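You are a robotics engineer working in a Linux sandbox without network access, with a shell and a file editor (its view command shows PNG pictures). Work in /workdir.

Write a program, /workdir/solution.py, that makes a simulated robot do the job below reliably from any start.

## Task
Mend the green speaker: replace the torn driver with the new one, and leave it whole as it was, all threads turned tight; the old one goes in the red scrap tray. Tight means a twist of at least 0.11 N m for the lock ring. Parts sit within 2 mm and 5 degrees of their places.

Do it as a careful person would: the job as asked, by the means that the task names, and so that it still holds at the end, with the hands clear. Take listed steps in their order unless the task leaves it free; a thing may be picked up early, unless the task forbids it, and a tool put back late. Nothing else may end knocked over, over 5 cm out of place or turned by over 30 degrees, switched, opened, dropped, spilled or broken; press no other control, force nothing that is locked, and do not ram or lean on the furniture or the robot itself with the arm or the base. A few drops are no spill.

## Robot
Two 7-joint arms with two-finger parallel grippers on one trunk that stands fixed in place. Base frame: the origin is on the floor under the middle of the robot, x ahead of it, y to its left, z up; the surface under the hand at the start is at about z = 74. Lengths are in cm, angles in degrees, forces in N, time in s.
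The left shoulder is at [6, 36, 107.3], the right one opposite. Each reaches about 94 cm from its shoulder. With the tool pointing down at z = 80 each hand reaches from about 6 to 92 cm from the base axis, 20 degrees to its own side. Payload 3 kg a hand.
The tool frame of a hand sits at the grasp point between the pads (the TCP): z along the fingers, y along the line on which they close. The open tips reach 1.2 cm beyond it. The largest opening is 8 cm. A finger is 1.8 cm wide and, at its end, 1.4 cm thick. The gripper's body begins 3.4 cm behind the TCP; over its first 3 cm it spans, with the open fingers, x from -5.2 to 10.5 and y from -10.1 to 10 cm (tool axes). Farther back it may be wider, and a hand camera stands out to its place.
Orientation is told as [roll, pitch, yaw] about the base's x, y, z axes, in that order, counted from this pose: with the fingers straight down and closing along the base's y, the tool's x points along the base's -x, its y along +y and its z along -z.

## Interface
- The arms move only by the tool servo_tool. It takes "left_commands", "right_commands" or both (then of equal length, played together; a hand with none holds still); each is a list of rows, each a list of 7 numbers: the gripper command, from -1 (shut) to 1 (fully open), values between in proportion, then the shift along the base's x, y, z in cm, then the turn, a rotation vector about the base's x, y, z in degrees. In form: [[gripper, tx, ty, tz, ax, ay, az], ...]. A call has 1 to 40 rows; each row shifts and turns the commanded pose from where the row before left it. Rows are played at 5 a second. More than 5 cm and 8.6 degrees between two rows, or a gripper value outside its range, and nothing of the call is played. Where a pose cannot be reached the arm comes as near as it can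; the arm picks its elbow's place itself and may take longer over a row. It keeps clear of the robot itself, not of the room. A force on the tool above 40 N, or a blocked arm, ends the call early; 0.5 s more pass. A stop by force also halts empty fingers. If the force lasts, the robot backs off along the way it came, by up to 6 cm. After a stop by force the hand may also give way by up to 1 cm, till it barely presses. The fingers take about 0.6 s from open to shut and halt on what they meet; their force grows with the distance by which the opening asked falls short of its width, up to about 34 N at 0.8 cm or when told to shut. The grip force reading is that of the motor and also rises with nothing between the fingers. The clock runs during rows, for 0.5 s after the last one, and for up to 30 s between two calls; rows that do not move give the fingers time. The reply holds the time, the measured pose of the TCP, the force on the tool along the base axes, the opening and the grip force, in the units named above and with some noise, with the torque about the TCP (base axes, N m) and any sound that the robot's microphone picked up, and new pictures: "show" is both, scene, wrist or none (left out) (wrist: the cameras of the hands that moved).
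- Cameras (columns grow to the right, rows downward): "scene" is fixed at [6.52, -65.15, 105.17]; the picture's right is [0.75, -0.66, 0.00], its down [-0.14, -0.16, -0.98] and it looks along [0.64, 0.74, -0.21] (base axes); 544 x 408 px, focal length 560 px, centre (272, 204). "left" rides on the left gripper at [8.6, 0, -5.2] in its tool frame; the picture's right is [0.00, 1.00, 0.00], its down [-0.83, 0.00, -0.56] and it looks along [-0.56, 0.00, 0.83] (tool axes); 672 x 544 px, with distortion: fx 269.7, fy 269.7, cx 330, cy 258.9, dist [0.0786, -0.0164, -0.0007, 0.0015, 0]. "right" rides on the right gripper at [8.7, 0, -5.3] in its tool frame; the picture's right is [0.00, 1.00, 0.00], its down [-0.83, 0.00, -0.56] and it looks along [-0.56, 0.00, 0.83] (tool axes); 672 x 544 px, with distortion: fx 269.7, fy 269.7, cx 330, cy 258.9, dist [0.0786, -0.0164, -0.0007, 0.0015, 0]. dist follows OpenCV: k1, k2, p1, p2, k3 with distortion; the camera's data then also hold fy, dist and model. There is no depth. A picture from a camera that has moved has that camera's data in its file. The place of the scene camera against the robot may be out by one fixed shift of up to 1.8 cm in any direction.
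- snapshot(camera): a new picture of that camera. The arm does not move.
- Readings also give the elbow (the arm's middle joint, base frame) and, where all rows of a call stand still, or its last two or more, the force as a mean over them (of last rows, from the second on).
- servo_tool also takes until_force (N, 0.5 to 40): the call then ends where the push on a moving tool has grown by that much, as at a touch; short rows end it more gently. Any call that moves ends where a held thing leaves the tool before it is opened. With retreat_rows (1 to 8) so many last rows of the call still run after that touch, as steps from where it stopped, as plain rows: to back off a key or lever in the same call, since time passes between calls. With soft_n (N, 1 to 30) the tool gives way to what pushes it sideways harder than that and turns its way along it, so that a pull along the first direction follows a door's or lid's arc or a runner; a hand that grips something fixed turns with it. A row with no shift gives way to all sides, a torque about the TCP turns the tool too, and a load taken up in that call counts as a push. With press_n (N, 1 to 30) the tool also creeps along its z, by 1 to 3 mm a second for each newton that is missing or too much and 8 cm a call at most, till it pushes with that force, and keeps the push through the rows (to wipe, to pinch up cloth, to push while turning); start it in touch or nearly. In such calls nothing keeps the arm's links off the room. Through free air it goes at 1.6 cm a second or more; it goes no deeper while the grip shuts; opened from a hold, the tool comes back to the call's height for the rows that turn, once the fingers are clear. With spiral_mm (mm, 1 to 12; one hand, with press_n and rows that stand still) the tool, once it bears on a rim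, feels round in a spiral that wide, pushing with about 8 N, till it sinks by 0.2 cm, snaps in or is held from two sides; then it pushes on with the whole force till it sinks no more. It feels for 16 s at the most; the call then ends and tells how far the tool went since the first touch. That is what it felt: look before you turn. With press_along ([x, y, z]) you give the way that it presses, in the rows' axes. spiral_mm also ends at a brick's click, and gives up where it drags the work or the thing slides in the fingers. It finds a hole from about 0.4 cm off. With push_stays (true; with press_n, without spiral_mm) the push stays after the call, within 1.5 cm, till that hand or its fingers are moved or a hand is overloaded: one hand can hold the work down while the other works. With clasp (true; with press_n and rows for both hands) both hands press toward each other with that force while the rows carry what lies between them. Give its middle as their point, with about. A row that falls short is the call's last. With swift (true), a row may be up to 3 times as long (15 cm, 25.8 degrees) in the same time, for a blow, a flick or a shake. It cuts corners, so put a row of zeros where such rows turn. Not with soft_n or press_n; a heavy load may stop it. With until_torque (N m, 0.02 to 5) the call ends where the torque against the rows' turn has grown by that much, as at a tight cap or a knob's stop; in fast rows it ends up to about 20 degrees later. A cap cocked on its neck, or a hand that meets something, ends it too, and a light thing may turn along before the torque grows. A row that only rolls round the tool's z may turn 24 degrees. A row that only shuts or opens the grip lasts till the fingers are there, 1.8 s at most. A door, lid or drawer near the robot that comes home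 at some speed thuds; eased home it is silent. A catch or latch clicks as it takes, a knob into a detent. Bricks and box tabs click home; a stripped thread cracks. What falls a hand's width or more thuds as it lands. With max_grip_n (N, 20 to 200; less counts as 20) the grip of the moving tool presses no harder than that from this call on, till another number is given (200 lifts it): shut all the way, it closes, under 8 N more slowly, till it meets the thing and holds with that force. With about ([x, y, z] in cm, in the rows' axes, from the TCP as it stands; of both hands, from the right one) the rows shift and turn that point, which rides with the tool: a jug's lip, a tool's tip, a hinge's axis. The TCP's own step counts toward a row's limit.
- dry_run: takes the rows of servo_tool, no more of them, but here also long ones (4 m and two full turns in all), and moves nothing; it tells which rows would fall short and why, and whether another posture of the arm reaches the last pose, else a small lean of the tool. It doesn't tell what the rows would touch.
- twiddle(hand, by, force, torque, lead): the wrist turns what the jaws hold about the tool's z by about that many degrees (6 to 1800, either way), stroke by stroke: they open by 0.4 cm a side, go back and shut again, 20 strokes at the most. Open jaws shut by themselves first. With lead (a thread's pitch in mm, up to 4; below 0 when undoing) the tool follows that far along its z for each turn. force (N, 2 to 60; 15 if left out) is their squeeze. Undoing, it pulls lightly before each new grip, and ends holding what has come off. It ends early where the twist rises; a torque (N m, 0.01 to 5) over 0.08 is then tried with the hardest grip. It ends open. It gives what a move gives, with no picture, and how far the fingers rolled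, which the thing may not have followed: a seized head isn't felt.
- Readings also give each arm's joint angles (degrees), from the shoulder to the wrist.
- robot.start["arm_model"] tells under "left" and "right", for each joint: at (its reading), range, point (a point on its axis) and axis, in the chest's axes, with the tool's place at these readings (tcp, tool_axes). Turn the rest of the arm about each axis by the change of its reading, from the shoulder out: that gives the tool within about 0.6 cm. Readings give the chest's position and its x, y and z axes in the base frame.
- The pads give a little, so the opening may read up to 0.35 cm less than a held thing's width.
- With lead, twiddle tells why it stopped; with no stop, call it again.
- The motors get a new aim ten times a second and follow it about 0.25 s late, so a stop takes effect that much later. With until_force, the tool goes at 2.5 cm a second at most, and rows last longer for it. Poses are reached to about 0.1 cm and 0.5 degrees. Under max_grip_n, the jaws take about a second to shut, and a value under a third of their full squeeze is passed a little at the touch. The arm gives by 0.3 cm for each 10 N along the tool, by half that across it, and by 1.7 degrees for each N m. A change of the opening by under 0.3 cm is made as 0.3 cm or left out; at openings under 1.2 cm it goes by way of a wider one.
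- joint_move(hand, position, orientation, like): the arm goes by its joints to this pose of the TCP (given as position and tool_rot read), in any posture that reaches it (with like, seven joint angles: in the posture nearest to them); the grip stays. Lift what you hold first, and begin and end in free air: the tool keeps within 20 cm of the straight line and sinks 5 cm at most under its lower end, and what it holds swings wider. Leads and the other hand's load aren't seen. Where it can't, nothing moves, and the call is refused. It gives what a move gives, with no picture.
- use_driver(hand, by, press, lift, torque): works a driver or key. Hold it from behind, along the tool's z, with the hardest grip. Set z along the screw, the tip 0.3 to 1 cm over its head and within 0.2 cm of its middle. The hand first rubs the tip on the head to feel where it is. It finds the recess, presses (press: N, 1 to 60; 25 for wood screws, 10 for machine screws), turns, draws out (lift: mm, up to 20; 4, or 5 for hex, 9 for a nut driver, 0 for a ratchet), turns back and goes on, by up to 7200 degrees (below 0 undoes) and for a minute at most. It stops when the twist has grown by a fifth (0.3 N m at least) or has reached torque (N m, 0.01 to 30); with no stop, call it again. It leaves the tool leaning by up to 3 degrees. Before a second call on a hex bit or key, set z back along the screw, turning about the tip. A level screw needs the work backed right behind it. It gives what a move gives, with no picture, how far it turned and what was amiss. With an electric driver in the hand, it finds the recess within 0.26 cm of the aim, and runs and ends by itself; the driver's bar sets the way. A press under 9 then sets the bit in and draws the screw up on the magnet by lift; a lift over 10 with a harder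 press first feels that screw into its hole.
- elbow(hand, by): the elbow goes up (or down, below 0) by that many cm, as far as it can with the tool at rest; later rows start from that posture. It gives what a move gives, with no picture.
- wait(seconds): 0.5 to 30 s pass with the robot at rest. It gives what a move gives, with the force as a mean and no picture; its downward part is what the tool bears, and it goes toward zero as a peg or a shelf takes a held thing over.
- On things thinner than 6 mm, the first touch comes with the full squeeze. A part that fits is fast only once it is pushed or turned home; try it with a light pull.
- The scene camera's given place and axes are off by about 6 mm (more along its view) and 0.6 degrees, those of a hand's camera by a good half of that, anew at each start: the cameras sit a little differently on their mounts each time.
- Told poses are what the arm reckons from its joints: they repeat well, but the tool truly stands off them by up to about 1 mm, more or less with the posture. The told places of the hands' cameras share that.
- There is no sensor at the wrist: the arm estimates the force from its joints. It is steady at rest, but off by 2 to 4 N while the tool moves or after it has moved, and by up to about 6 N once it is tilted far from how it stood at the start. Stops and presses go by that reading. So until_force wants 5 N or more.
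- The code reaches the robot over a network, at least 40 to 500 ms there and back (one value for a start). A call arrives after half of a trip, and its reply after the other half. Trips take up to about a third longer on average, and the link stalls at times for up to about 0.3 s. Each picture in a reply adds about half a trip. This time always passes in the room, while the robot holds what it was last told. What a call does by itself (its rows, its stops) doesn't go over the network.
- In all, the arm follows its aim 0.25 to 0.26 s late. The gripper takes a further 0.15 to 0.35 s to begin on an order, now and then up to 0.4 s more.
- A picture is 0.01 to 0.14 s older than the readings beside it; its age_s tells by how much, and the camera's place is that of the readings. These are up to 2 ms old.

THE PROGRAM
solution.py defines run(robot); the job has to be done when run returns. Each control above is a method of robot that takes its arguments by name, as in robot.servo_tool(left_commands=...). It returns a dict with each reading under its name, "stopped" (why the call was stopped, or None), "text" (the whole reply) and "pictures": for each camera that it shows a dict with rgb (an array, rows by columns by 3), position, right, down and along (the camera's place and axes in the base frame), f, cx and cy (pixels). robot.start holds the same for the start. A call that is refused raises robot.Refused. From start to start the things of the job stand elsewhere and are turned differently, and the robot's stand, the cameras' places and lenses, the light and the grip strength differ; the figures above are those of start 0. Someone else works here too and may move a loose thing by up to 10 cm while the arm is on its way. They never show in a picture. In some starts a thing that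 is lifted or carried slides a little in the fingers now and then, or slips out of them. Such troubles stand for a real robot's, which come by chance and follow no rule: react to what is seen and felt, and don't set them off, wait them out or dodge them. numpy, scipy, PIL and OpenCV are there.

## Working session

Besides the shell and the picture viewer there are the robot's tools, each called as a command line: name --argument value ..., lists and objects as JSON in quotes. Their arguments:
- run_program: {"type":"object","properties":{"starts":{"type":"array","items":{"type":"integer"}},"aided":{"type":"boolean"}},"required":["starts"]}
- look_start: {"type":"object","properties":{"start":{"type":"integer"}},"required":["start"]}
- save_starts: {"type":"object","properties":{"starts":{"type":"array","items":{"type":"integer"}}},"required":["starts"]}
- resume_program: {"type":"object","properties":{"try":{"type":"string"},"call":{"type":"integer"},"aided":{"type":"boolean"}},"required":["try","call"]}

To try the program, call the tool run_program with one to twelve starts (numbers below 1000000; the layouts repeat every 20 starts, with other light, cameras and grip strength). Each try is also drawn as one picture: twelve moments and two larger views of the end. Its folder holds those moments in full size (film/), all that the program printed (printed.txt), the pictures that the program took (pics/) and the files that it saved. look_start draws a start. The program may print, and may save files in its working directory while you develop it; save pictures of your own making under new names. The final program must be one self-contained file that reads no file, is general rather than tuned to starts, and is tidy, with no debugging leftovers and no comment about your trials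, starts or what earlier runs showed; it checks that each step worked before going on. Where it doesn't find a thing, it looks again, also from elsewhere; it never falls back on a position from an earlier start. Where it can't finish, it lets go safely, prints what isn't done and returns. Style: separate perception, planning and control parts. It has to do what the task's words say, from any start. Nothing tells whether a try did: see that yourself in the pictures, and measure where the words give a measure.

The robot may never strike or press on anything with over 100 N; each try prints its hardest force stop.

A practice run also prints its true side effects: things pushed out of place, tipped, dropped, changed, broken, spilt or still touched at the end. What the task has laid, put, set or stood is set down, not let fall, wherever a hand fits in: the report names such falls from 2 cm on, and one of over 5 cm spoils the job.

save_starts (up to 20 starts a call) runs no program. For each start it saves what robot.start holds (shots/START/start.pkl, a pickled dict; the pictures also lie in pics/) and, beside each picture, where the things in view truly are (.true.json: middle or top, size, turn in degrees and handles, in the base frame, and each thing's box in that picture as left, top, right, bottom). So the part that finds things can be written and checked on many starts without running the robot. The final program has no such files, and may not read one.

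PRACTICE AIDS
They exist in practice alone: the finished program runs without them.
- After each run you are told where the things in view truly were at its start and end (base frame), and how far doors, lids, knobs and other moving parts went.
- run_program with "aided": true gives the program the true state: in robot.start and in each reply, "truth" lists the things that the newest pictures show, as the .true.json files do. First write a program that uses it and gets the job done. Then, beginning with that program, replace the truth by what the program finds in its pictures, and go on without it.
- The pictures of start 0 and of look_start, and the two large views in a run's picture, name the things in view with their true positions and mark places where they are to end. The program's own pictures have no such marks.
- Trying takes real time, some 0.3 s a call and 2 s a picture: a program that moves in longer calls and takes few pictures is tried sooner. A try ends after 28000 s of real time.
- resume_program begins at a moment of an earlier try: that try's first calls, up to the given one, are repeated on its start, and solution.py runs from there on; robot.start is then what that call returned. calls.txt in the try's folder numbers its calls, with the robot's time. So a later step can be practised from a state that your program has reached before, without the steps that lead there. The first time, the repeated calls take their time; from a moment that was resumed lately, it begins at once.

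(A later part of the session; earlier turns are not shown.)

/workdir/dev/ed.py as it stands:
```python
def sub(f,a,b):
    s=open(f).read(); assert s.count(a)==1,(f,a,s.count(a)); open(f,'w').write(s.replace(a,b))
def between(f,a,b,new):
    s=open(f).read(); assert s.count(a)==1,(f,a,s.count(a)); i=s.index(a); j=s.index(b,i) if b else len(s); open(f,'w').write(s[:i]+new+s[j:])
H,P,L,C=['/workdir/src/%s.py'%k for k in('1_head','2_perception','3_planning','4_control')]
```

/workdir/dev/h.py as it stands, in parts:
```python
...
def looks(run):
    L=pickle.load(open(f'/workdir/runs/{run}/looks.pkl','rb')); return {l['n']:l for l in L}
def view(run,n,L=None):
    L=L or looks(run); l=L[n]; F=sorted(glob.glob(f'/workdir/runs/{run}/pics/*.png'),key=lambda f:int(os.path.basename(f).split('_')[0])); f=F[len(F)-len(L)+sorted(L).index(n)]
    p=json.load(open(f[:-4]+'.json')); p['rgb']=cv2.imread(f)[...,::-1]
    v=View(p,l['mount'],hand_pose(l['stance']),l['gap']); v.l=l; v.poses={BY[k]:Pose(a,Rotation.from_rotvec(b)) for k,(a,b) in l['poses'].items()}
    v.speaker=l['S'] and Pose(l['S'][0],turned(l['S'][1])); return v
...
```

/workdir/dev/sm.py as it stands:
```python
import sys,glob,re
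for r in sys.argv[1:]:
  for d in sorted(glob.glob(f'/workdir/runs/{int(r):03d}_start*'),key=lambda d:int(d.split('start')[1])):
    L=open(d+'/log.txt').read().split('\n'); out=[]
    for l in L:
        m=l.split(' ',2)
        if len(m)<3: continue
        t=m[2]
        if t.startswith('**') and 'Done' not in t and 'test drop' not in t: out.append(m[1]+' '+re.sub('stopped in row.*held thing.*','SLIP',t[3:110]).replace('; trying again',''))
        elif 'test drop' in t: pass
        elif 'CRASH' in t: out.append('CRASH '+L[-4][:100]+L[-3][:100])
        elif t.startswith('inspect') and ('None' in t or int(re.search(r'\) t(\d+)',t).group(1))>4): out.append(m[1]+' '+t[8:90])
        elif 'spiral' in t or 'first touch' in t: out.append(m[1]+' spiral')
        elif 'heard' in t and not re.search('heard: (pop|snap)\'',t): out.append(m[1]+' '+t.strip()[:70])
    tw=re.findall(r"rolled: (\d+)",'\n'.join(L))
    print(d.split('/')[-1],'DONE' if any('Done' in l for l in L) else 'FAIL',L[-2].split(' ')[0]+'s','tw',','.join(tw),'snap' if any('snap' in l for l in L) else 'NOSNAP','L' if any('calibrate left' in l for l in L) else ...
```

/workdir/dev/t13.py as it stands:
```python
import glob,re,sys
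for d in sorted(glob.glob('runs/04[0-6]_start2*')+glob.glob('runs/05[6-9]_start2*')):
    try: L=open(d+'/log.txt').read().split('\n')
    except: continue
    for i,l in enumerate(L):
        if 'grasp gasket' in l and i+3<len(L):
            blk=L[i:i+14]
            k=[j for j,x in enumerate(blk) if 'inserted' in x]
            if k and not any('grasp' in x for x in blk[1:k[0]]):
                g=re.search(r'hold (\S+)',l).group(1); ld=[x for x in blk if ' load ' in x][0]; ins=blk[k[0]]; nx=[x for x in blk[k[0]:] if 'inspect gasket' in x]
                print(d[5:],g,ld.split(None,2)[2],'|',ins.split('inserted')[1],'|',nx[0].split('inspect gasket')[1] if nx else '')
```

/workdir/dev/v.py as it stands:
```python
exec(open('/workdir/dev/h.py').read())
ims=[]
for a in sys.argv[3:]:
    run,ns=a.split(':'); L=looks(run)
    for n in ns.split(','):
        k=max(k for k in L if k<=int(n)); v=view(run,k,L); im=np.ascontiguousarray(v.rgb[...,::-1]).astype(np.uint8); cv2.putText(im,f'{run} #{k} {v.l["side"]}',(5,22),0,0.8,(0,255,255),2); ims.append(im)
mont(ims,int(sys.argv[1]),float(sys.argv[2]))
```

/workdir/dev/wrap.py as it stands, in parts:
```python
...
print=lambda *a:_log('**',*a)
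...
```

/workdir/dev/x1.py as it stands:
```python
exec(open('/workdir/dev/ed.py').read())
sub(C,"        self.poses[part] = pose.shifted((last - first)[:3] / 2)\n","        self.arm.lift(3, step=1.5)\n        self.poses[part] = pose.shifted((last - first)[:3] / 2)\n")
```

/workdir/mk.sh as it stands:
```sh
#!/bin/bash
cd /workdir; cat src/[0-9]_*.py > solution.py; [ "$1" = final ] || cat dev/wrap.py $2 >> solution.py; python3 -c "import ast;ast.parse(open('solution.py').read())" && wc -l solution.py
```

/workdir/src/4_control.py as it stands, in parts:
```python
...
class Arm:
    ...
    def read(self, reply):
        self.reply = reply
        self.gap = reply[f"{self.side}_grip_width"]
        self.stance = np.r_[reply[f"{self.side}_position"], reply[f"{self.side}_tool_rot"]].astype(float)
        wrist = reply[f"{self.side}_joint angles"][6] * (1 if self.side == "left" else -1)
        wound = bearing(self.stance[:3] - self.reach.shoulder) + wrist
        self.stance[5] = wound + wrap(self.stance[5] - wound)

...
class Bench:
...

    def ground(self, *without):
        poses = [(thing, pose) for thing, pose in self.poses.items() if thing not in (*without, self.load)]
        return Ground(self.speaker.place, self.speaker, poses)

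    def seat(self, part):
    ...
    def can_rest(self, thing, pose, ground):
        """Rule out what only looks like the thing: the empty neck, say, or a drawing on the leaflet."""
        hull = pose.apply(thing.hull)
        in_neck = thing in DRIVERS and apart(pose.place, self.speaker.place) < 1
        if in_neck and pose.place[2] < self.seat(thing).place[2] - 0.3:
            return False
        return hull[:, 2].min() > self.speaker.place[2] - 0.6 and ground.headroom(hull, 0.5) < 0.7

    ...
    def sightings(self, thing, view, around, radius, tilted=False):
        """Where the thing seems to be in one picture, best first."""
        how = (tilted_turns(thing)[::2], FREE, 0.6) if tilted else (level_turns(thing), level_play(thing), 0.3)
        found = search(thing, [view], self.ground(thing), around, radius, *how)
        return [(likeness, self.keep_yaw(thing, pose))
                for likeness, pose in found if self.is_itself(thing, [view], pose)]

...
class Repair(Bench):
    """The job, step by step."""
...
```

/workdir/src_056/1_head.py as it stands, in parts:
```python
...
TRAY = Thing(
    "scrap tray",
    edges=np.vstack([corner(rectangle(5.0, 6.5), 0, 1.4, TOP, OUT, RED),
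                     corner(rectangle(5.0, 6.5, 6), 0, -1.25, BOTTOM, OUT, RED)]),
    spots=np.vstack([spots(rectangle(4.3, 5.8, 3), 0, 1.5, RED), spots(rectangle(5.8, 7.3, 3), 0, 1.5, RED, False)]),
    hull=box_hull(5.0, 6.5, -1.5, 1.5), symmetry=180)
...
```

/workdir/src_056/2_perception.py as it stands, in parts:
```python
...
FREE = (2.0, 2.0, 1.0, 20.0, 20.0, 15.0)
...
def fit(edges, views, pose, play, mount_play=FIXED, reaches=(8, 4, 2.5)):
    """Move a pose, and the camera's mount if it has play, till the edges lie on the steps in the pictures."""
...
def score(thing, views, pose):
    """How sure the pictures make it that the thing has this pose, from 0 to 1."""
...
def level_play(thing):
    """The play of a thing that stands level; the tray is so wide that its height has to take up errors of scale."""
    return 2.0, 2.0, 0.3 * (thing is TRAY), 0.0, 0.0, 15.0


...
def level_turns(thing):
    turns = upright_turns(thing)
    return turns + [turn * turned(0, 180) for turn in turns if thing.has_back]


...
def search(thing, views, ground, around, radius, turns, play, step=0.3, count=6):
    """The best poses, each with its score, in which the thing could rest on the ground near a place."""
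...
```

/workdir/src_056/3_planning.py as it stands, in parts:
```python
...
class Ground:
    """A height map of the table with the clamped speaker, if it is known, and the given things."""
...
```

run_program --starts '[236,237,238,239,240,241,242,243,244,245,246,247]'

```text
start 236: the program ran to its end; ended at 567 s after 253 calls; force stops 0; side effects: none; picture: runs/057_start236/film.png
truly, at the start (base frame, cm): new driver middle [75.2, 1.9, 75.3], turned 105.0 degrees; green grille middle [64.5, 2.0, 79.0], turned -90.0 degrees; scrap top [72.5, 19.0, 74.4], turned -90.0 degrees; red plug middle [55.0, 25.2, 74.5], turned 180.0 degrees; red plug middle [59.0, 26.0, 74.5], turned 180.0 degrees; red plug middle [63.0, 25.6, 74.5], turned 180.0 degrees; red audio lead middle [55.0, 40.6, 74.2]; red audio lead middle [59.0, 41.4, 74.2]; red scrap tray middle [72.5, 19.0, 75.5], turned -90.0 degrees; red audio lead middle [63.0, 41.0, 74.2]; red plug middle [55.0, 56.0, 74.5], turned 0.0 degrees; red plug middle [59.0, 56.8, 74.5], turned 0.0 degrees; red plug middle [63.0, 56.4, 74.5], turned 0.0 degrees
truly, at the end (base frame, cm): new driver middle [64.5, 2.0, 77.9], turned -45.0 degrees; green grille middle [64.5, 2.0, 79.0], turned -90.0 degrees; torn driver middle [72.5, 19.2, 75.7], turned -84.0 degrees; scrap top [72.5, 19.0, 74.4], turned -90.0 degrees; red audio lead middle [55.0, 40.6, 74.2]; red audio lead middle [59.0, 41.4, 74.2]; red plug middle [59.0, 56.8, 74.5], turned 0.0 degrees; slim white plug middle [57.0, 61.4, 74.4], turned 180.0 degrees; red audio lead middle [63.0, 41.0, 74.2]; red plug middle [63.0, 56.4, 74.5], turned 0.0 degrees; slim white plug middle [61.0, 61.8, 74.4], turned 180.0 degrees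; red plug middle [55.0, 25.2, 74.5], turned 180.0 degrees; red plug middle [59.0, 26.0, 74.5], turned 180.0 degrees

start 237: the program ran to its end; ended at 533 s after 259 calls; force stops 0; side effects: none; picture: runs/057_start237/film.png
truly, at the start (base frame, cm): new driver middle [58.5, -7.4, 75.3], turned -40.0 degrees; green grille middle [69.5, -3.0, 79.0], turned -90.0 degrees; scrap top [77.5, 14.0, 74.4], turned -90.0 degrees; red plug middle [60.0, 20.2, 74.5], turned 180.0 degrees; red plug middle [64.0, 21.0, 74.5], turned 180.0 degrees; red plug middle [68.0, 20.6, 74.5], turned 180.0 degrees; red audio lead middle [60.0, 35.6, 74.2]; red audio lead middle [64.0, 36.4, 74.2]; red audio lead middle [68.0, 36.0, 74.2]; red scrap tray middle [77.5, 14.0, 75.5], turned -90.0 degrees
truly, at the end (base frame, cm): green grille middle [69.5, -3.0, 79.0], turned -90.0 degrees; torn driver middle [77.6, 14.2, 75.7], turned -92.0 degrees; scrap top [77.5, 14.0, 74.4], turned -90.0 degrees; red audio lead middle [60.0, 35.6, 74.2]; red audio lead middle [64.0, 36.4, 74.2]; slim white plug middle [66.0, 56.8, 74.4], turned 180.0 degrees

start 238: the program ran to its end; ended at 532 s after 241 calls; force stops 0; side effects: none; picture: runs/057_start238/film.png
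truly, at the start (base frame, cm): new driver middle [70.3, -2.8, 75.3], turned -46.0 degrees; green grille middle [59.5, -3.0, 79.0], turned -90.0 degrees; scrap top [67.5, 14.0, 74.4], turned -90.0 degrees; red plug middle [50.0, 20.2, 74.5], turned -180.0 degrees; red plug middle [54.0, 21.0, 74.5], turned -180.0 degrees; red plug middle [58.0, 20.6, 74.5], turned -180.0 degrees; red audio lead middle [50.0, 35.6, 74.2]; red audio lead middle [54.0, 36.4, 74.2]; red audio lead middle [58.0, 36.0, 74.2]; red scrap tray middle [67.5, 14.0, 75.5], turned -90.0 degrees; red plug middle [50.0, 51.0, 74.5], turned 0.0 degrees; red plug middle [54.0, 51.8, 74.5], turned 0.0 degrees; red plug middle [58.0, 51.4, 74.5], turned 0.0 degrees; leaflet middle [85.3, 0.6, 87.3], turned -91.0 degrees; slim white plug middle [52.0, 56.4, 74.4], turned -180.0 degrees; slim white plug middle [48.0, 57.0, 74.4], turned -180.0 degrees
truly, at the end (base frame, cm): new driver middle [59.5, -3.0, 77.9], turned -47.0 degrees; orange gasket middle [59.5, -2.9, 79.2], turned -85.0 degrees; green grille middle [59.5, -3.0, 79.0], turned -90.0 degrees; torn driver middle [67.8, 14.1, 75.7], turned -88.0 degrees; scrap top [67.5, 14.0, 74.4], turned -90.0 degrees; red plug middle [50.0, 51.0, 74.5], turned 0.0 degrees; slim white plug middle [48.0, 57.0, 74.4], turned -180.0 degrees; red plug middle [54.0, 51.8, 74.5], turned 0.0 degrees; slim white plug middle [52.0, 56.4, 74.4], turned -180.0 degrees; red audio lead middle [50.0, 35.6, 74.2]; red plug middle [58.0, 51.4, 74.5], turned 0.0 degrees; slim white plug middle [56.0, 56.8, 74.4], turned -180.0 degrees; red audio lead middle [54.0, 36.4, 74.2]; red audio lead middle [58.0, 36.0, 74.2]; red plug middle [50.0, 20.2, 74.5], turned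 -180.0 degrees

start 239: the program ran to its end; ended at 564 s after 236 calls; force stops 0; side effects: none; picture: runs/057_start239/film.png
truly, at the start (base frame, cm): new driver middle [54.8, -16.9, 75.3], turned 77.0 degrees; green grille middle [64.5, -13.0, 79.0], turned -90.0 degrees; scrap top [72.5, 4.0, 74.4], turned -90.0 degrees; red plug middle [59.0, 11.0, 74.5], turned 180.0 degrees; red plug middle [63.0, 10.6, 74.5], turned 180.0 degrees; red plug middle [55.0, 10.2, 74.5], turned 180.0 degrees; red audio lead middle [63.0, 26.0, 74.2]; red audio lead middle [59.0, 26.4, 74.2]; red audio lead middle [55.0, 25.6, 74.2]; red scrap tray middle [72.5, 4.0, 75.5], turned -90.0 degrees; red plug middle [63.0, 41.4, 74.5], turned 0.0 degrees; red plug middle [55.0, 41.0, 74.5], turned 0.0 degrees; red plug middle [59.0, 41.8, 74.5], turned 0.0 degrees; slim white plug middle [57.0, 46.4, 74.4], turned 180.0 degrees; slim white plug middle [61.0, 46.8, 74.4], turned 180.0 degrees; slim white plug middle [53.0, 47.0, 74.4], turned 180.0 degrees
truly, at the end (base frame, cm): new driver middle [64.5, -13.0, 77.9], turned 78.0 degrees; green grille middle [64.5, -13.0, 79.0], turned -90.0 degrees; torn driver middle [72.5, 4.1, 75.7], turned -90.0 degrees; scrap top [72.5, 4.0, 74.4], turned -90.0 degrees; slim white plug middle [53.0, 47.0, 74.4], turned 180.0 degrees; red plug middle [55.0, 41.0, 74.5], turned 0.0 degrees; slim white plug middle [57.0, 46.4, 74.4], turned 180.0 degrees; red plug middle [59.0, 41.8, 74.5], turned 0.0 degrees; slim white plug middle [61.0, 46.8, 74.4], turned 180.0 degrees; red plug middle [63.0, 41.4, 74.5], turned 0.0 degrees; red audio lead middle [55.0, 25.6, 74.2]; red audio lead middle [59.0, 26.4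, 74.2]

start 240: the program ran to its end; ended at 570 s after 258 calls; force stops 0; side effects: none; picture: runs/057_start240/film.png
truly, at the start (base frame, cm): new driver middle [56.7, -23.8, 75.3], turned 48.0 degrees; green grille middle [64.5, -8.0, 79.0], turned -90.0 degrees; scrap top [72.5, 9.0, 74.4], turned -90.0 degrees; red plug middle [55.0, 15.2, 74.5], turned 180.0 degrees; red plug middle [59.0, 16.0, 74.5], turned 180.0 degrees; red plug middle [63.0, 15.6, 74.5], turned 180.0 degrees; red scrap tray middle [72.5, 9.0, 75.5], turned -90.0 degrees; red audio lead middle [55.0, 30.6, 74.2]; red audio lead middle [59.0, 31.4, 74.2]; red audio lead middle [63.0, 31.0, 74.2]
truly, at the end (base frame, cm): lock ring middle [64.5, -8.0, 78.9], turned -12.0 degrees; green grille middle [64.5, -8.0, 79.0], turned -90.0 degrees; torn driver middle [72.7, 9.3, 75.7], turned -92.0 degrees; scrap top [72.5, 9.0, 74.4], turned -90.0 degrees; slim white plug middle [57.0, 51.4, 74.4], turned 180.0 degrees; red plug middle [59.0, 46.8, 74.5], turned 0.0 degrees; slim white plug middle [61.0, 51.8, 74.4], turned 180.0 degrees; red plug middle [63.0, 46.4, 74.5], turned 0.0 degrees; red audio lead middle [55.0, 30.6, 74.2]; red audio lead middle [59.0, 31.4, 74.2]; red audio lead middle [63.0, 31.0, 74.2]

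start 241: the program ran to its end; ended at 521 s after 224 calls; force stops 0; side effects: none; picture: runs/057_start241/film.png
truly, at the start (base frame, cm): new driver middle [57.2, -11.6, 75.3], turned 22.0 degrees; green grille middle [54.5, 2.0, 79.0], turned -90.0 degrees; scrap top [62.5, 19.0, 74.4], turned -90.0 degrees; red plug middle [53.0, 25.6, 74.5], turned -180.0 degrees; red plug middle [49.0, 26.0, 74.5], turned -180.0 degrees; red audio lead middle [53.0, 41.0, 74.2]; red plug middle [45.0, 25.2, 74.5], turned -180.0 degrees; red scrap tray middle [62.5, 19.0, 75.5], turned -90.0 degrees; red audio lead middle [49.0, 41.4, 74.2]; red audio lead middle [45.0, 40.6, 74.2]; red plug middle [53.0, 56.4, 74.5], turned 0.0 degrees; red plug middle [49.0, 56.8, 74.5], turned 0.0 degrees; red plug middle [45.0, 56.0, 74.5], turned 0.0 degrees
truly, at the end (base frame, cm): new driver middle [54.5, 2.1, 77.9], turned 22.0 degrees; green grille middle [54.5, 2.0, 79.0], turned -90.0 degrees; torn driver middle [62.6, 17.1, 75.7], turned -41.0 degrees; scrap top [62.5, 19.0, 74.4], turned -90.0 degrees; red plug middle [45.0, 56.0, 74.5], turned 0.0 degrees; red audio lead middle [45.0, 40.6, 74.2]; red audio lead middle [49.0, 41.4, 74.2]; red plug middle [49.0, 56.8, 74.5], turned 0.0 degrees; slim white plug middle [43.0, 62.0, 74.4], turned -180.0 degrees; slim white plug middle [47.0, 61.4, 74.4], turned -180.0 degrees; red audio lead middle [53.0, 41.0, 74.2]; red plug middle [53.0, 56.4, 74.5], turned 0.0 degrees; slim white plug middle [51.0, 61.8, 74.4], turned -180.0 degrees; red plug middle [45.0, 25.2, 74.5], turned -180.0 degrees; small red speaker middle [61.0, -63.5, 77.3], turned -94.0 degrees; red plug middle [49.0, 26.0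, 74.5], turned -180.0 degrees

start 242: the program ran to its end; ended at 522 s after 255 calls; force stops 0; side effects: none; picture: runs/057_start242/film.png
truly, at the start (base frame, cm): new driver middle [58.5, -14.8, 75.3], turned -70.0 degrees; green grille middle [64.5, 2.0, 79.0], turned -90.0 degrees; scrap top [72.5, 19.0, 74.4], turned -90.0 degrees; red plug middle [55.0, 25.2, 74.5], turned -180.0 degrees; red plug middle [59.0, 26.0, 74.5], turned -180.0 degrees; red plug middle [63.0, 25.6, 74.5], turned -180.0 degrees; red scrap tray middle [72.5, 19.0, 75.5], turned -90.0 degrees; red audio lead middle [55.0, 40.6, 74.2]; red audio lead middle [59.0, 41.4, 74.2]; red audio lead middle [63.0, 41.0, 74.2]; red plug middle [55.0, 56.0, 74.5], turned 0.0 degrees
truly, at the end (base frame, cm): orange gasket middle [64.5, 2.0, 79.2], turned -81.0 degrees; green grille middle [64.5, 2.0, 79.0], turned -90.0 degrees; torn driver middle [72.7, 19.1, 75.7], turned -87.0 degrees; scrap top [72.5, 19.0, 74.4], turned -90.0 degrees; red audio lead middle [55.0, 40.6, 74.2]; red audio lead middle [59.0, 41.4, 74.2]; red audio lead middle [63.0, 41.0, 74.2]; red plug middle [63.0, 56.4, 74.5], turned 0.0 degrees; slim white plug middle [61.0, 61.8, 74.4], turned -180.0 degrees; red plug middle [55.0, 25.2, 74.5], turned -180.0 degrees; red plug middle [59.0, 26.0, 74.5], turned -180.0 degrees

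start 243: the program ran to its end; ended at 566 s after 268 calls; force stops 0; side effects: none; picture: runs/057_start243/film.png
truly, at the start (base frame, cm): new driver middle [78.6, -18.4, 75.3], turned -180.0 degrees; green grille middle [69.5, -8.0, 79.0], turned -90.0 degrees; scrap top [77.5, 9.0, 74.4], turned -90.0 degrees; red plug middle [60.0, 15.2, 74.5], turned -180.0 degrees; red audio lead middle [60.0, 30.6, 74.2]; red plug middle [64.0, 16.0, 74.5], turned -180.0 degrees; red audio lead middle [64.0, 31.4, 74.2]; red plug middle [68.0, 15.6, 74.5], turned -180.0 degrees; red audio lead middle [68.0, 31.0, 74.2]; red plug middle [60.0, 46.0, 74.5], turned 0.0 degrees; red plug middle [64.0, 46.8, 74.5], turned 0.0 degrees; red plug middle [68.0, 46.4, 74.5], turned 0.0 degrees; red scrap tray middle [77.5, 9.0, 75.5], turned -90.0 degrees; slim white plug middle [58.0, 52.0, 74.4], turned -180.0 degrees; slim white plug middle [62.0, 51.4, 74.4], turned -180.0 degrees; slim white plug middle [66.0, 51.8, 74.4], turned -180.0 degrees
truly, at the end (base frame, cm): orange gasket middle [69.5, -8.0, 79.2], turned -97.0 degrees; green grille middle [69.5, -8.0, 79.0], turned -90.0 degrees; torn driver middle [77.6, 9.2, 75.7], turned -93.0 degrees; scrap top [77.5, 9.0, 74.4], turned -90.0 degrees; red plug middle [64.0, 46.8, 74.5], turned 0.0 degrees; slim white plug middle [66.0, 51.8, 74.4], turned -180.0 degrees; red audio lead middle [60.0, 30.6, 74.2]; red plug middle [68.0, 46.4, 74.5], turned 0.0 degrees; red audio lead middle [64.0, 31.4, 74.2]

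start 244: the program ran to its end; ended at 559 s after 246 calls; force stops 0; side effects: none; picture: runs/057_start244/film.png
truly, at the start (base frame, cm): new driver middle [56.0, -30.1, 75.3], turned 36.0 degrees; green grille middle [54.5, -13.0, 79.0], turned -90.0 degrees; scrap top [62.5, 4.0, 74.4], turned -90.0 degrees; red plug middle [53.0, 10.6, 74.5], turned -180.0 degrees; red plug middle [49.0, 11.0, 74.5], turned -180.0 degrees; red plug middle [45.0, 10.2, 74.5], turned -180.0 degrees; red scrap tray middle [62.5, 4.0, 75.5], turned -90.0 degrees; red audio lead middle [53.0, 26.0, 74.2]; red audio lead middle [49.0, 26.4, 74.2]; red audio lead middle [45.0, 25.6, 74.2]; red plug middle [53.0, 41.4, 74.5], turned 0.0 degrees; red plug middle [49.0, 41.8, 74.5], turned 0.0 degrees; red plug middle [45.0, 41.0, 74.5], turned 0.0 degrees; leaflet middle [87.3, -10.0, 87.3], turned -95.0 degrees
truly, at the end (base frame, cm): new driver middle [54.5, -13.0, 77.9], turned 36.0 degrees; green grille middle [54.5, -13.0, 79.0], turned -90.0 degrees; torn driver middle [62.7, 4.2, 75.7], turned -90.0 degrees; scrap top [62.5, 4.0, 74.4], turned -90.0 degrees; slim white plug middle [47.0, 46.4, 74.4], turned -180.0 degrees; red plug middle [45.0, 41.0, 74.5], turned 0.0 degrees; red plug middle [49.0, 41.8, 74.5], turned 0.0 degrees; slim white plug middle [51.0, 46.8, 74.4], turned -180.0 degrees; red plug middle [53.0, 41.4, 74.5], turned 0.0 degrees; red audio lead middle [45.0, 25.6, 74.2]; red audio lead middle [49.0, 26.4, 74.2]; red audio lead middle [53.0, 26.0, 74.2]

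start 245: the program ran to its end; ended at 540 s after 262 calls; force stops 0; side effects: none; picture: runs/057_start245/film.png
truly, at the start (base frame, cm): new driver middle [61.1, -24.0, 75.3], turned 161.0 degrees; green grille middle [59.5, -8.0, 79.0], turned -90.0 degrees; scrap top [67.5, 9.0, 74.4], turned -90.0 degrees; red scrap tray middle [67.5, 9.0, 75.5], turned -90.0 degrees; red plug middle [58.0, 15.6, 74.5], turned 180.0 degrees; red plug middle [54.0, 16.0, 74.5], turned 180.0 degrees; red plug middle [50.0, 15.2, 74.5], turned 180.0 degrees; red audio lead middle [58.0, 31.0, 74.2]; red audio lead middle [54.0, 31.4, 74.2]; red audio lead middle [50.0, 30.6, 74.2]; leaflet middle [93.9, -0.3, 87.3], turned -99.0 degrees
truly, at the end (base frame, cm): new driver middle [59.4, -8.0, 77.9], turned 166.0 degrees; green grille middle [59.5, -8.0, 79.0], turned -90.0 degrees; torn driver middle [67.3, 9.1, 75.7], turned -90.0 degrees; scrap top [67.5, 9.0, 74.4], turned -90.0 degrees; slim white plug middle [48.0, 52.0, 74.4], turned 180.0 degrees; red plug middle [50.0, 46.0, 74.5], turned 0.0 degrees; slim white plug middle [52.0, 51.4, 74.4], turned 180.0 degrees; red plug middle [54.0, 46.8, 74.5], turned 0.0 degrees; slim white plug middle [56.0, 51.8, 74.4], turned 180.0 degrees; red plug middle [58.0, 46.4, 74.5], turned 0.0 degrees; red audio lead middle [50.0, 30.6, 74.2]; red audio lead middle [54.0, 31.4, 74.2]; red audio lead middle [58.0, 31.0, 74.2]

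start 246: the program ran to its end; ended at 543 s after 251 calls; force stops 0; side effects: none; picture: runs/057_start246/film.png
truly, at the start (base frame, cm): new driver middle [63.4, -9.2, 75.3], turned 41.0 degrees; green grille middle [59.5, 7.0, 79.0], turned -90.0 degrees; scrap top [67.5, 24.0, 74.4], turned -90.0 degrees; red plug middle [54.0, 31.0, 74.5], turned 180.0 degrees; red plug middle [50.0, 30.2, 74.5], turned 180.0 degrees; red plug middle [58.0, 30.6, 74.5], turned 180.0 degrees; red scrap tray middle [67.5, 24.0, 75.5], turned -90.0 degrees; red audio lead middle [50.0, 45.6, 74.2]; red audio lead middle [54.0, 46.4, 74.2]; red audio lead middle [58.0, 46.0, 74.2]
truly, at the end (base frame, cm): green grille middle [59.5, 7.0, 79.0], turned -90.0 degrees; torn driver middle [67.6, 24.1, 75.7], turned -92.0 degrees; scrap top [67.5, 24.0, 74.4], turned -90.0 degrees; red audio lead middle [50.0, 45.6, 74.2]; red audio lead middle [54.0, 46.4, 74.2]; red plug middle [50.0, 61.0, 74.5], turned 0.0 degrees; red audio lead middle [58.0, 46.0, 74.2]; red plug middle [54.0, 61.8, 74.5], turned 0.0 degrees; red plug middle [50.0, 30.2, 74.5], turned 180.0 degrees; slim white plug middle [48.0, 67.0, 74.4], turned 180.0 degrees; slim white plug middle [52.0, 66.4, 74.4], turned 180.0 degrees; red plug middle [54.0, 31.0, 74.5], turned 180.0 degrees; red plug middle [58.0, 61.4, 74.5], turned 0.0 degrees; slim white plug middle [56.0, 66.8, 74.4], turned 180.0 degrees; red plug middle [58.0, 30.6, 74.5], turned 180.0 degrees; small red speaker middle [66.0, -58.5, 77.3], turned -94.0 degrees

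start 247: the program ran to its end; ended at 556 s after 257 calls; force stops 0; side effects: none; picture: runs/057_start247/film.png
truly, at the start (base frame, cm): new driver middle [75.8, -0.1, 75.3], turned -116.0 degrees; green grille middle [64.5, -3.0, 79.0], turned -90.0 degrees; scrap top [72.5, 14.0, 74.4], turned -90.0 degrees; red plug middle [55.0, 20.2, 74.5], turned -180.0 degrees; red plug middle [59.0, 21.0, 74.5], turned -180.0 degrees; red plug middle [63.0, 20.6, 74.5], turned -180.0 degrees; red audio lead middle [55.0, 35.6, 74.2]; red audio lead middle [59.0, 36.4, 74.2]; red audio lead middle [63.0, 36.0, 74.2]; red scrap tray middle [72.5, 14.0, 75.5], turned -90.0 degrees; red plug middle [55.0, 51.0, 74.5], turned 0.0 degrees
truly, at the end (base frame, cm): new driver middle [64.5, -3.0, 77.9], turned 109.0 degrees; orange gasket middle [64.5, -2.9, 79.2], turned -85.0 degrees; green grille middle [64.5, -3.0, 79.0], turned -90.0 degrees; torn driver middle [72.7, 14.3, 75.7], turned -84.0 degrees; scrap top [72.5, 14.0, 74.4], turned -90.0 degrees; slim white plug middle [53.0, 57.0, 74.4], turned -180.0 degrees; slim white plug middle [57.0, 56.4, 74.4], turned -180.0 degrees; red plug middle [59.0, 51.8, 74.5], turned 0.0 degrees; red audio lead middle [55.0, 35.6, 74.2]; red audio lead middle [59.0, 36.4, 74.2]; slim white plug middle [61.0, 56.8, 74.4], turned -180.0 degrees; red plug middle [63.0, 51.4, 74.5], turned 0.0 degrees; red audio lead middle [63.0, 36.0, 74.2]
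```

```bash
cd /workdir; python3 dev/sm.py 057 | sed 's/ | true [^;]*//g' | cut -c1-700; python3 dev/t13.py | grep 057_; ls runs | tail -3
```

```text
057_start236 DONE 567s tw 814 snap L 
057_start237 DONE 533s tw 821 snap L 
057_start238 DONE 532s tw 1000,2 snap L 
057_start239 DONE 564s tw 833 snap  
057_start240 DONE 570s tw 844 snap L 
057_start241 DONE 521s tw 846 snap  
057_start242 DONE 522s tw 856 snap L 
057_start243 DONE 566s tw 824 snap L #138 scrap tray None
057_start244 DONE 559s tw 834 snap  #120 scrap tray None
057_start245 DONE 540s tw 834 snap  #29 grille: SLIP; #198 lock ring: SLIP; #226 spiral
057_start246 DONE 543s tw 804 snap L 
057_start247 DONE 556s tw 831 snap L 
057_start236 (0.06,-1.66,-0.90) load (0.01,0.08,6.38) t0 y-2 hold (0.09,-1.55,-0.90) s0.96 |  (0.00,1.54,6.31)(0,1,0) |  (0.01,-0.04,5.21) t0 y-3 s1.00
057_start237 (-0.01,-1.62,-1.01) load (-0.07,-0.07,6.40) t1 y4 hold (-0.15,-1.64,-1.01) s0.98 |  (0.16,1.68,6.36)(-0,-0,0) |  (0.08,0.09,5.23) t0 y0 s0.99
057_start238 (-0.01,-1.75,-1.16) load (0.13,0.07,6.36) t0 y-5 hold (0.13,-1.67,-1.16) s0.90 |  (-0.07,1.69,6.49)(0,0,-1) |  (0.04,0.03,5.23) t0 y-2 s0.94
057_start239 (0.02,-1.66,-1.15) load (0.12,0.01,6.40) t0 y1 hold (0.10,-1.63,-1.15) s0.97 |  (-0.07,1.68,6.47)(-0,0,1) |  (0.01,0.03,5.22) t0 y-2 s1.00
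057_start240 (0.01,-1.66,-1.06) load (-0.12,0.13,6.44) t0 y-2 hold (-0.11,-1.58,-1.06) s1.00 |  (0.15,1.58,6.41)(-0,0,0) |  (0.09,0.03,5.21) t0 y2 s0.99
057_start241 (0.11,-1.62,-1.05) load (-0.02,-0.01,6.37) t0 y5 hold (0.08,-1.61,-1.05) s1.00 |  (-0.04,1.63,6.40)(0,0,0) |  (0.02,0.01,5.25) t0 y5 s0.94
057_start242 (-0.03,-1.59,-0.99) load (0.23,-0.01,6.36) t1 y-31 hold (0.17,-1.59,-0.99) s0.98 |  (-0.11,1.62,6.43)(0,-0,-0) |  (0.01,0.03,5.23) t1 y5 s0.96
057_start243 (0.01,-1.59,-1.05) load (0.10,-0.01,6.40) t0 y-4 hold (0.07,-1.61,-1.05) s0.98 |  (-0.06,1.60,6.40)(0,0,-0) |  (-0.03,-0.07,5.21) t0 y2 s1.00
057_start244 (0.01,-1.68,-1.15) load (-0.00,0.07,6.41) t1 y7 hold (-0.07,-1.62,-1.15) s1.00 |  (0.01,1.67,6.49)(0,-0,0) |  (0.02,-0.02,5.21) t0 y-4 s0.97
057_start245 (0.00,-1.63,-1.25) load (-0.02,-0.08,6.44) t0 y-1 hold (0.07,-1.69,-1.25) s0.98 |  (-0.01,1.73,6.59)(0,0,1) |  (0.10,0.06,5.23) t0 y-1 s0.96
057_start246 (0.02,-1.69,-1.16) load (0.03,0.02,6.32) t0 y-1 hold (0.02,-1.68,-1.16) s0.98 |  (0.05,1.71,6.46)(-0,0,-0) |  (-0.02,-0.03,5.21) t0 y-1 s0.90
057_start247 (0.03,-1.64,-1.22) load (0.15,0.10,6.44) t1 y-2 hold (0.18,-1.59,-1.22) s0.75 |  (-0.14,1.67,6.54)(-0,-0,-0) |  (-0.08,0.03,5.27) t0 y5 s1.00
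057_start245
057_start246
057_start247
```

```bash
cd /workdir && grep -n -B3 -A5 "scrap tray None" runs/057_start243/log.txt runs/057_start244/log.txt | cut -c1-170; python3 - <<'EOF'
exec(open('/workdir/dev/h.py').read())
for run,n in (('057_start243',138),('057_start244',120)):
    L=looks(run); print(run,[(k,np.round(L[k]['stance']-(*L[k]['S'][0],0,0,0),0).tolist()) for k in L if n-14<k<n+16])
EOF
```

```text
runs/057_start243/log.txt-24-265 #125   touch +0.16 F(-1,-0,1) 
runs/057_start243/log.txt-25-267 #127   let go (8.04,17.20,3.45)(0,0,-0)
runs/057_start243/log.txt-26-270 #130 inspect torn driver (8.19,17.18,2.32) t0 y0 s0.61
runs/057_start243/log.txt:27:286 #138 inspect scrap tray None
runs/057_start243/log.txt-28-307 #150 inspect scrap tray (7.77,16.91,1.67) t1 y-0 s0.57
runs/057_start243/log.txt-29-324 #157 inspect new driver (9.06,-10.37,2.13) t0 y-0 s0.92
runs/057_start243/log.txt-30-336 #166   grasp new driver right (9.06,-10.36,3.07)(-0,-0,0) gap 3.64 hold (0.03,-0.00,-0.94)
runs/057_start243/log.txt-31-341 #170   load (0.09,0.00,7.57) t1 y-0 hold (0.07,-0.04,-0.96) s0.92
runs/057_start243/log.txt-32-353 #176   touch -0.13 F(1,-0,2) 
--
runs/057_start244/log.txt-23-251 #107   touch +0.13 F(-1,-0,2) 
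runs/057_start244/log.txt-24-254 #109   let go (8.13,17.24,3.46)(0,-0,0)
runs/057_start244/log.txt-25-257 #112 inspect torn driver (8.26,17.16,2.41) t0 y0 s0.78
runs/057_start244/log.txt:26:274 #120 inspect scrap tray None
runs/057_start244/log.txt-27-298 #133 inspect scrap tray (7.97,17.04,1.50) t1 y-0 s0.83
runs/057_start244/log.txt-28-303 #135 inspect new driver (1.45,-17.14,2.13) t0 y-1 s0.92
runs/057_start244/log.txt-29-313 #141   grasp new driver right (1.45,-17.14,3.09)(0,0,0) gap 3.67 hold (0.03,-0.00,-0.96)
runs/057_start244/log.txt-30-318 #144   load (0.08,-0.06,7.47) t0 y-2 hold (0.09,-0.09,-1.04) s0.90
runs/057_start244/log.txt-31-330 #150   touch -0.17 F(-1,-0,1) 
057_start243 [(130, [8.0, 17.0, 9.0, 0.0, 0.0, 0.0]), (132, [8.0, 17.0, 17.0, 0.0, -0.0, -0.0]), (134, [8.0, 17.0, 17.0, 0.0, -0.0, -90.0]), (138, [8.0, 17.0, 17.0, 0.0, -0.0, 75.0]), (141, [-5.0, 0.0, 24.0, -0.0, 0.0, 0.0]), (142, [-5.0, 0.0, 24.0, -0.0, 0.0, 0.0]), (144, [5.0, 14.0, 18.0, 0.0, -0.0, 0.0]), (146, [5.0, 14.0, 18.0, 0.0, -0.0, -90.0]), (150, [5.0, 14.0, 18.0, 0.0, -0.0, 75.0])]
057_start244 [(112, [8.0, 17.0, 9.0, -0.0, 0.0, 0.0]), (114, [8.0, 17.0, 17.0, 0.0, 0.0, 0.0]), (116, [8.0, 17.0, 17.0, 0.0, 0.0, 90.0]), (120, [8.0, 17.0, 17.0, -0.0, -0.0, -64.0]), (123, [-5.0, -0.0, 24.0, -0.0, 0.0, 0.0]), (124, [-5.0, -0.0, 24.0, -0.0, 0.0, 0.0]), (127, [8.0, 17.0, 17.0, 0.0, 0.0, -0.0]), (129, [3.0, 17.0, 20.0, -0.0, -0.0, 90.0]), (133, [3.0, 17.0, 20.0, -0.0, 0.0, -62.0]), (135, [1.0, -17.0, 9.0, 0.0, -0.0, 0.0])]
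```

```bash
cd /workdir && python3 dev/v.py 3 0.75 057_start243:132,134,138 057_start244:114,116,120; cat > dev/t14.py <<'EOF'
exec(open('/workdir/dev/t7.py').read().split("if __name__")[0])
for run,ks in (('057_start243',(132,134,138)),('057_start244',(114,116,120))):
    L=looks(run); V=[view(run,k,L) for k in ks]; v=V[0]
    j=Repair(Rb); j.speaker=v.speaker; j.poses=dict(v.poses); S=j.speaker.place; pl=j.poses[TRAY].place
    print(run,'last',pl-S)
    for v in V:
        print('  single',[f'{s:.2f}{np.round(p.place-S,2)}y{p.yaw:.0f}' for s,p in j.sightings(TRAY,v,pl,13)[:3]], 'fit last %.2f'%score(TRAY,[v],fit(TRAY.edges,[v],j.poses[TRAY],level_play(TRAY))))
    g=j.ground(TRAY)
    print('  multi',[f'{s:.2f}{np.round(p.place-S,2)}t{p.tilt:.0f}y{p.yaw:.0f} {j.can_rest(TRAY,p,g)}' for s,p in search(TRAY,V,g,pl,7,level_turns(TRAY),FREE)[:3]])
EOF
python3 dev/t14.py
```

```text
057_start243 last [ 8.03 17.16  1.29]
  single ['0.35[ 5.93 15.98  4.29]y0', '0.35[ 5.94 15.98  4.28]y0', '0.31[ 6.42 18.46  1.51]y90'] fit last 0.90
  single ['0.43[10.33 18.78  5.67]y90', '0.32[ 7.02 19.12  4.28]y-0', '0.25[ 8.46 17.17  4.29]y0'] fit last 1.00
  single ['0.29[ 6.92 14.93  4.28]y0', '0.25[ 6.92 16.88  4.29]y0', '0.25[ 8.34 16.88  4.29]y-0'] fit last 1.00
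  multi ['0.25[ 9.48 15.51  2.25]t8y89 True', '0.24[ 6.19 18.33  1.85]t0y90 True', '0.20[ 9.48 18.38  2.26]t9y91 True']
057_start244 last [ 8.12 17.17  1.38]
  single ['0.35[ 5.94 18.05  4.38]y0', '0.34[ 9.06 17.09  5.87]y90', '0.34[ 5.95 16.09  4.37]y0'] fit last 0.95
  single ['0.43[10.55 15.17  5.72]y90', '0.09[ 5.7  15.96  4.22]y76', '0.07[ 5.63 16.12  4.65]y70'] fit last 1.00
  single ['0.34[ 9.7  17.69  4.39]y90', '0.25[ 6.72 17.12  4.37]y0', '0.07[ 5.31 18.51  4.57]y80'] fit last 1.00
  multi ['0.31[ 6.43 15.6   1.65]t1y90 True', '0.30[ 6.43 18.46  1.64]t1y90 True', '0.28[ 9.51 18.53  1.59]t3y90 True']
```

View /workdir/view/a.png

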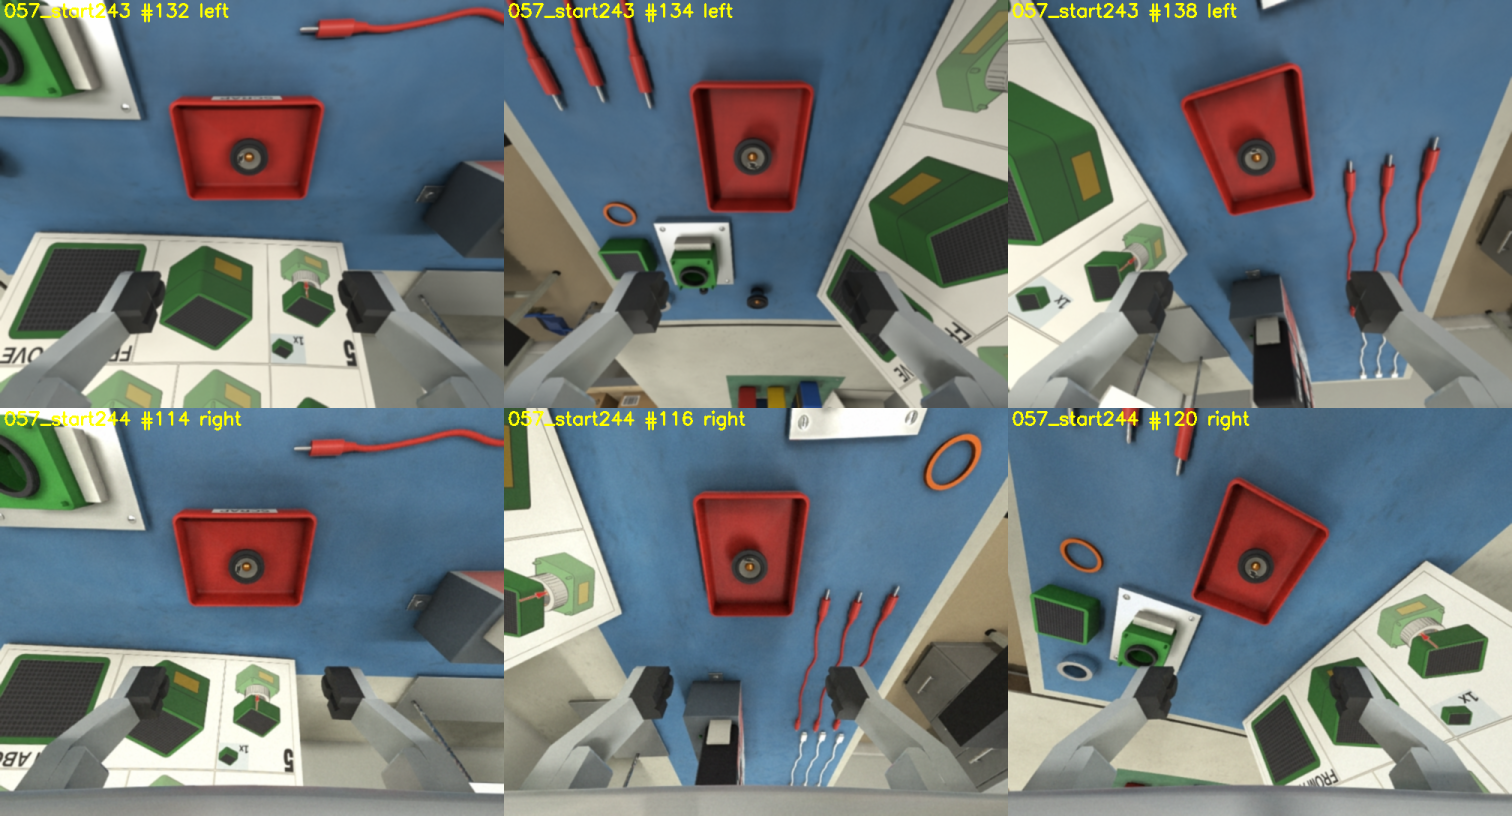

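```bash
cd /workdir && grep -n "self.ground(" src/4_control.py | cut -c1-140; cat > /tmp/e.py <<'EOF'
exec(open('/workdir/dev/ed.py').read())
sub(C,'''    def ground(self, *without):
        poses = [(thing, pose) for thing, pose in self.poses.items() if thing not in (*without, self.load)]
        return Ground(self.speaker.place, self.speaker, poses)
''','''    def ground(self, under=None):
        """The height map without the held part, or that which a thing may rest on: the tray rests on no part."""
        poses = [(thing, pose) for thing, pose in self.poses.items() if thing not in (under, self.load)]
        return Ground(self.speaker.place, self.speaker, () if under is TRAY else poses)
''')
EOF
python3 /tmp/e.py; ./mk.sh dev; python3 dev/t14.py
```

```text
202:        above, *stops = route(arm.stance, goal, arm.reach, hub, self.ground(), points)
282:        found = search(thing, [view], self.ground(thing), around, radius, *how)
357:        ground = self.ground(thing)
412:        ground = self.ground(part)
425:        pose, ground = self.poses[part], self.ground(part)
483:        found = placing(self.load, self.hold, goals, self.arm.reach, self.ground(), self.square, seating)
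514:        return parking_places(part, self.speaker, self.bare, self.ground(), self.arms["right"].reach)
525:            self.poses[part] = self.ground().rest(part, arm.pose * self.hold)
1539 solution.py
057_start243 last [ 8.03 17.16  1.29]
  single ['0.95[ 7.84 16.9   1.64]y0', '0.95[ 7.86 16.9   1.63]y0', '0.90[ 7.84 16.9   1.64]y0'] fit last 0.90
  single ['1.00[ 7.73 16.91  1.62]y0', '1.00[ 7.73 16.92  1.62]y0', '1.00[ 7.73 16.92  1.62]y0'] fit last 1.00
  single ['1.00[ 7.91 17.04  1.63]y0', '1.00[ 7.91 17.05  1.63]y0', '1.00[ 7.91 17.04  1.64]y0'] fit last 1.00
  multi ['0.78[ 7.89 16.9   1.66]t1y0 True', '0.78[ 7.89 16.89  1.67]t1y0 True', '0.77[ 7.89 16.89  1.66]t1y0 True']
057_start244 last [ 8.12 17.17  1.38]
  single ['0.95[ 8.03 17.03  1.46]y0', '0.95[ 8.04 17.03  1.46]y0', '0.93[ 8.03 17.03  1.46]y0'] fit last 0.95
  single ['1.00[ 7.97 17.08  1.44]y0', '1.00[ 7.97 17.09  1.43]y0', '1.00[ 7.97 17.08  1.44]y0'] fit last 1.00
  single ['1.00[ 8.02 16.89  1.42]y0', '1.00[ 8.02 16.89  1.42]y0', '1.00[ 8.02 16.89  1.42]y0'] fit last 1.00
  multi ['0.91[ 7.99 17.03  1.51]t1y-0 True', '0.90[ 7.99 17.03  1.51]t1y-0 True', '0.90[ 7.99 17.03  1.51]t1y-0 True']
```

```bash
cd /workdir && ./mk.sh final && cp -r src src_058 && cp solution.py final_058.py && awk 'length>120{print FNR}' solution.py; grep -n "open(\|pickle\|truth\|import \|sleep\|print(" solution.py; python3 - <<'EOF'
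import ast,collections
src=open('/workdir/solution.py').read(); t=ast.parse(src)
used=collections.Counter(n.id for n in ast.walk(t) if isinstance(n,ast.Name) and isinstance(n.ctx,ast.Load))+collections.Counter(n.attr for n in ast.walk(t) if isinstance(n,ast.Attribute) and isinstance(n.ctx,ast.Load))
defs={n.name for n in ast.walk(t) if isinstance(n,(ast.FunctionDef,ast.ClassDef))}|{n.id for n in ast.walk(t) if isinstance(n,ast.Name) and isinstance(n.ctx,ast.Store)}|{n.attr for n in ast.walk(t) if isinstance(n,ast.Attribute) and isinstance(n.ctx,ast.Store)}|{(a.asname or a.name) for n in ast.walk(t) if isinstance(n,(ast.Import,ast.ImportFrom)) for a in n.names}
print('unused:',sorted(d for d in defs if not used[d]))
EOF
grep -n " # " solution.py | sed 's/.*  # //' 
```

```text
1480 solution.py
6:from collections import Counter
7:from contextlib import contextmanager, suppress
8:from dataclasses import dataclass, replace
9:from functools import cached_property
11:import cv2
12:import numpy as np
13:from scipy.optimize import least_squares
14:from scipy.spatial.transform import Rotation
1288:                print(f"{part.name}: {mishap}; trying again")
1467:            print("Done: the speaker is whole with its new driver, and the torn one is in the scrap tray.")
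1469:            print(f"Stopped: {trouble}. Not done: {', '.join(name for name, _, _ in steps)}.")
1476:                print(f"The hand could not be drawn all the way back: {trouble}.")
unused: ['_', '__call__', '__mul__']
shiny metal is pale where it mirrors the ceiling
the turn after which it looks the same; 0 if it is round
between the pads, the usual one first
of the fingers on their way to it
the TCP's place when it is gripped
the origin's height over the table in the whole speaker
a driver's underside is in sight where the cone round its flange and magnet is
the flange's lower rim does not show against the black neck
about the bearing from the shoulder
stances that the hand did not get to, or in which it missed its part
scores
N m, well over the 0.11 that is asked for
from the speaker, when a thing is searched for
the part in the hand, and its pose in the hand's frame
---- what is known
---- moving
---- looking
a toppled driver shows few edges
its height is known better from the grasp than from its size in the picture
per part, to get it off the speaker
parts that have been brought to the speaker since what they lie on was last checked
per part, since it came onto its seat
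---- taking and setting down
it would stay standing on its rim, so a finger tips it over
---- taking apart
---- putting together
---- the whole job
```

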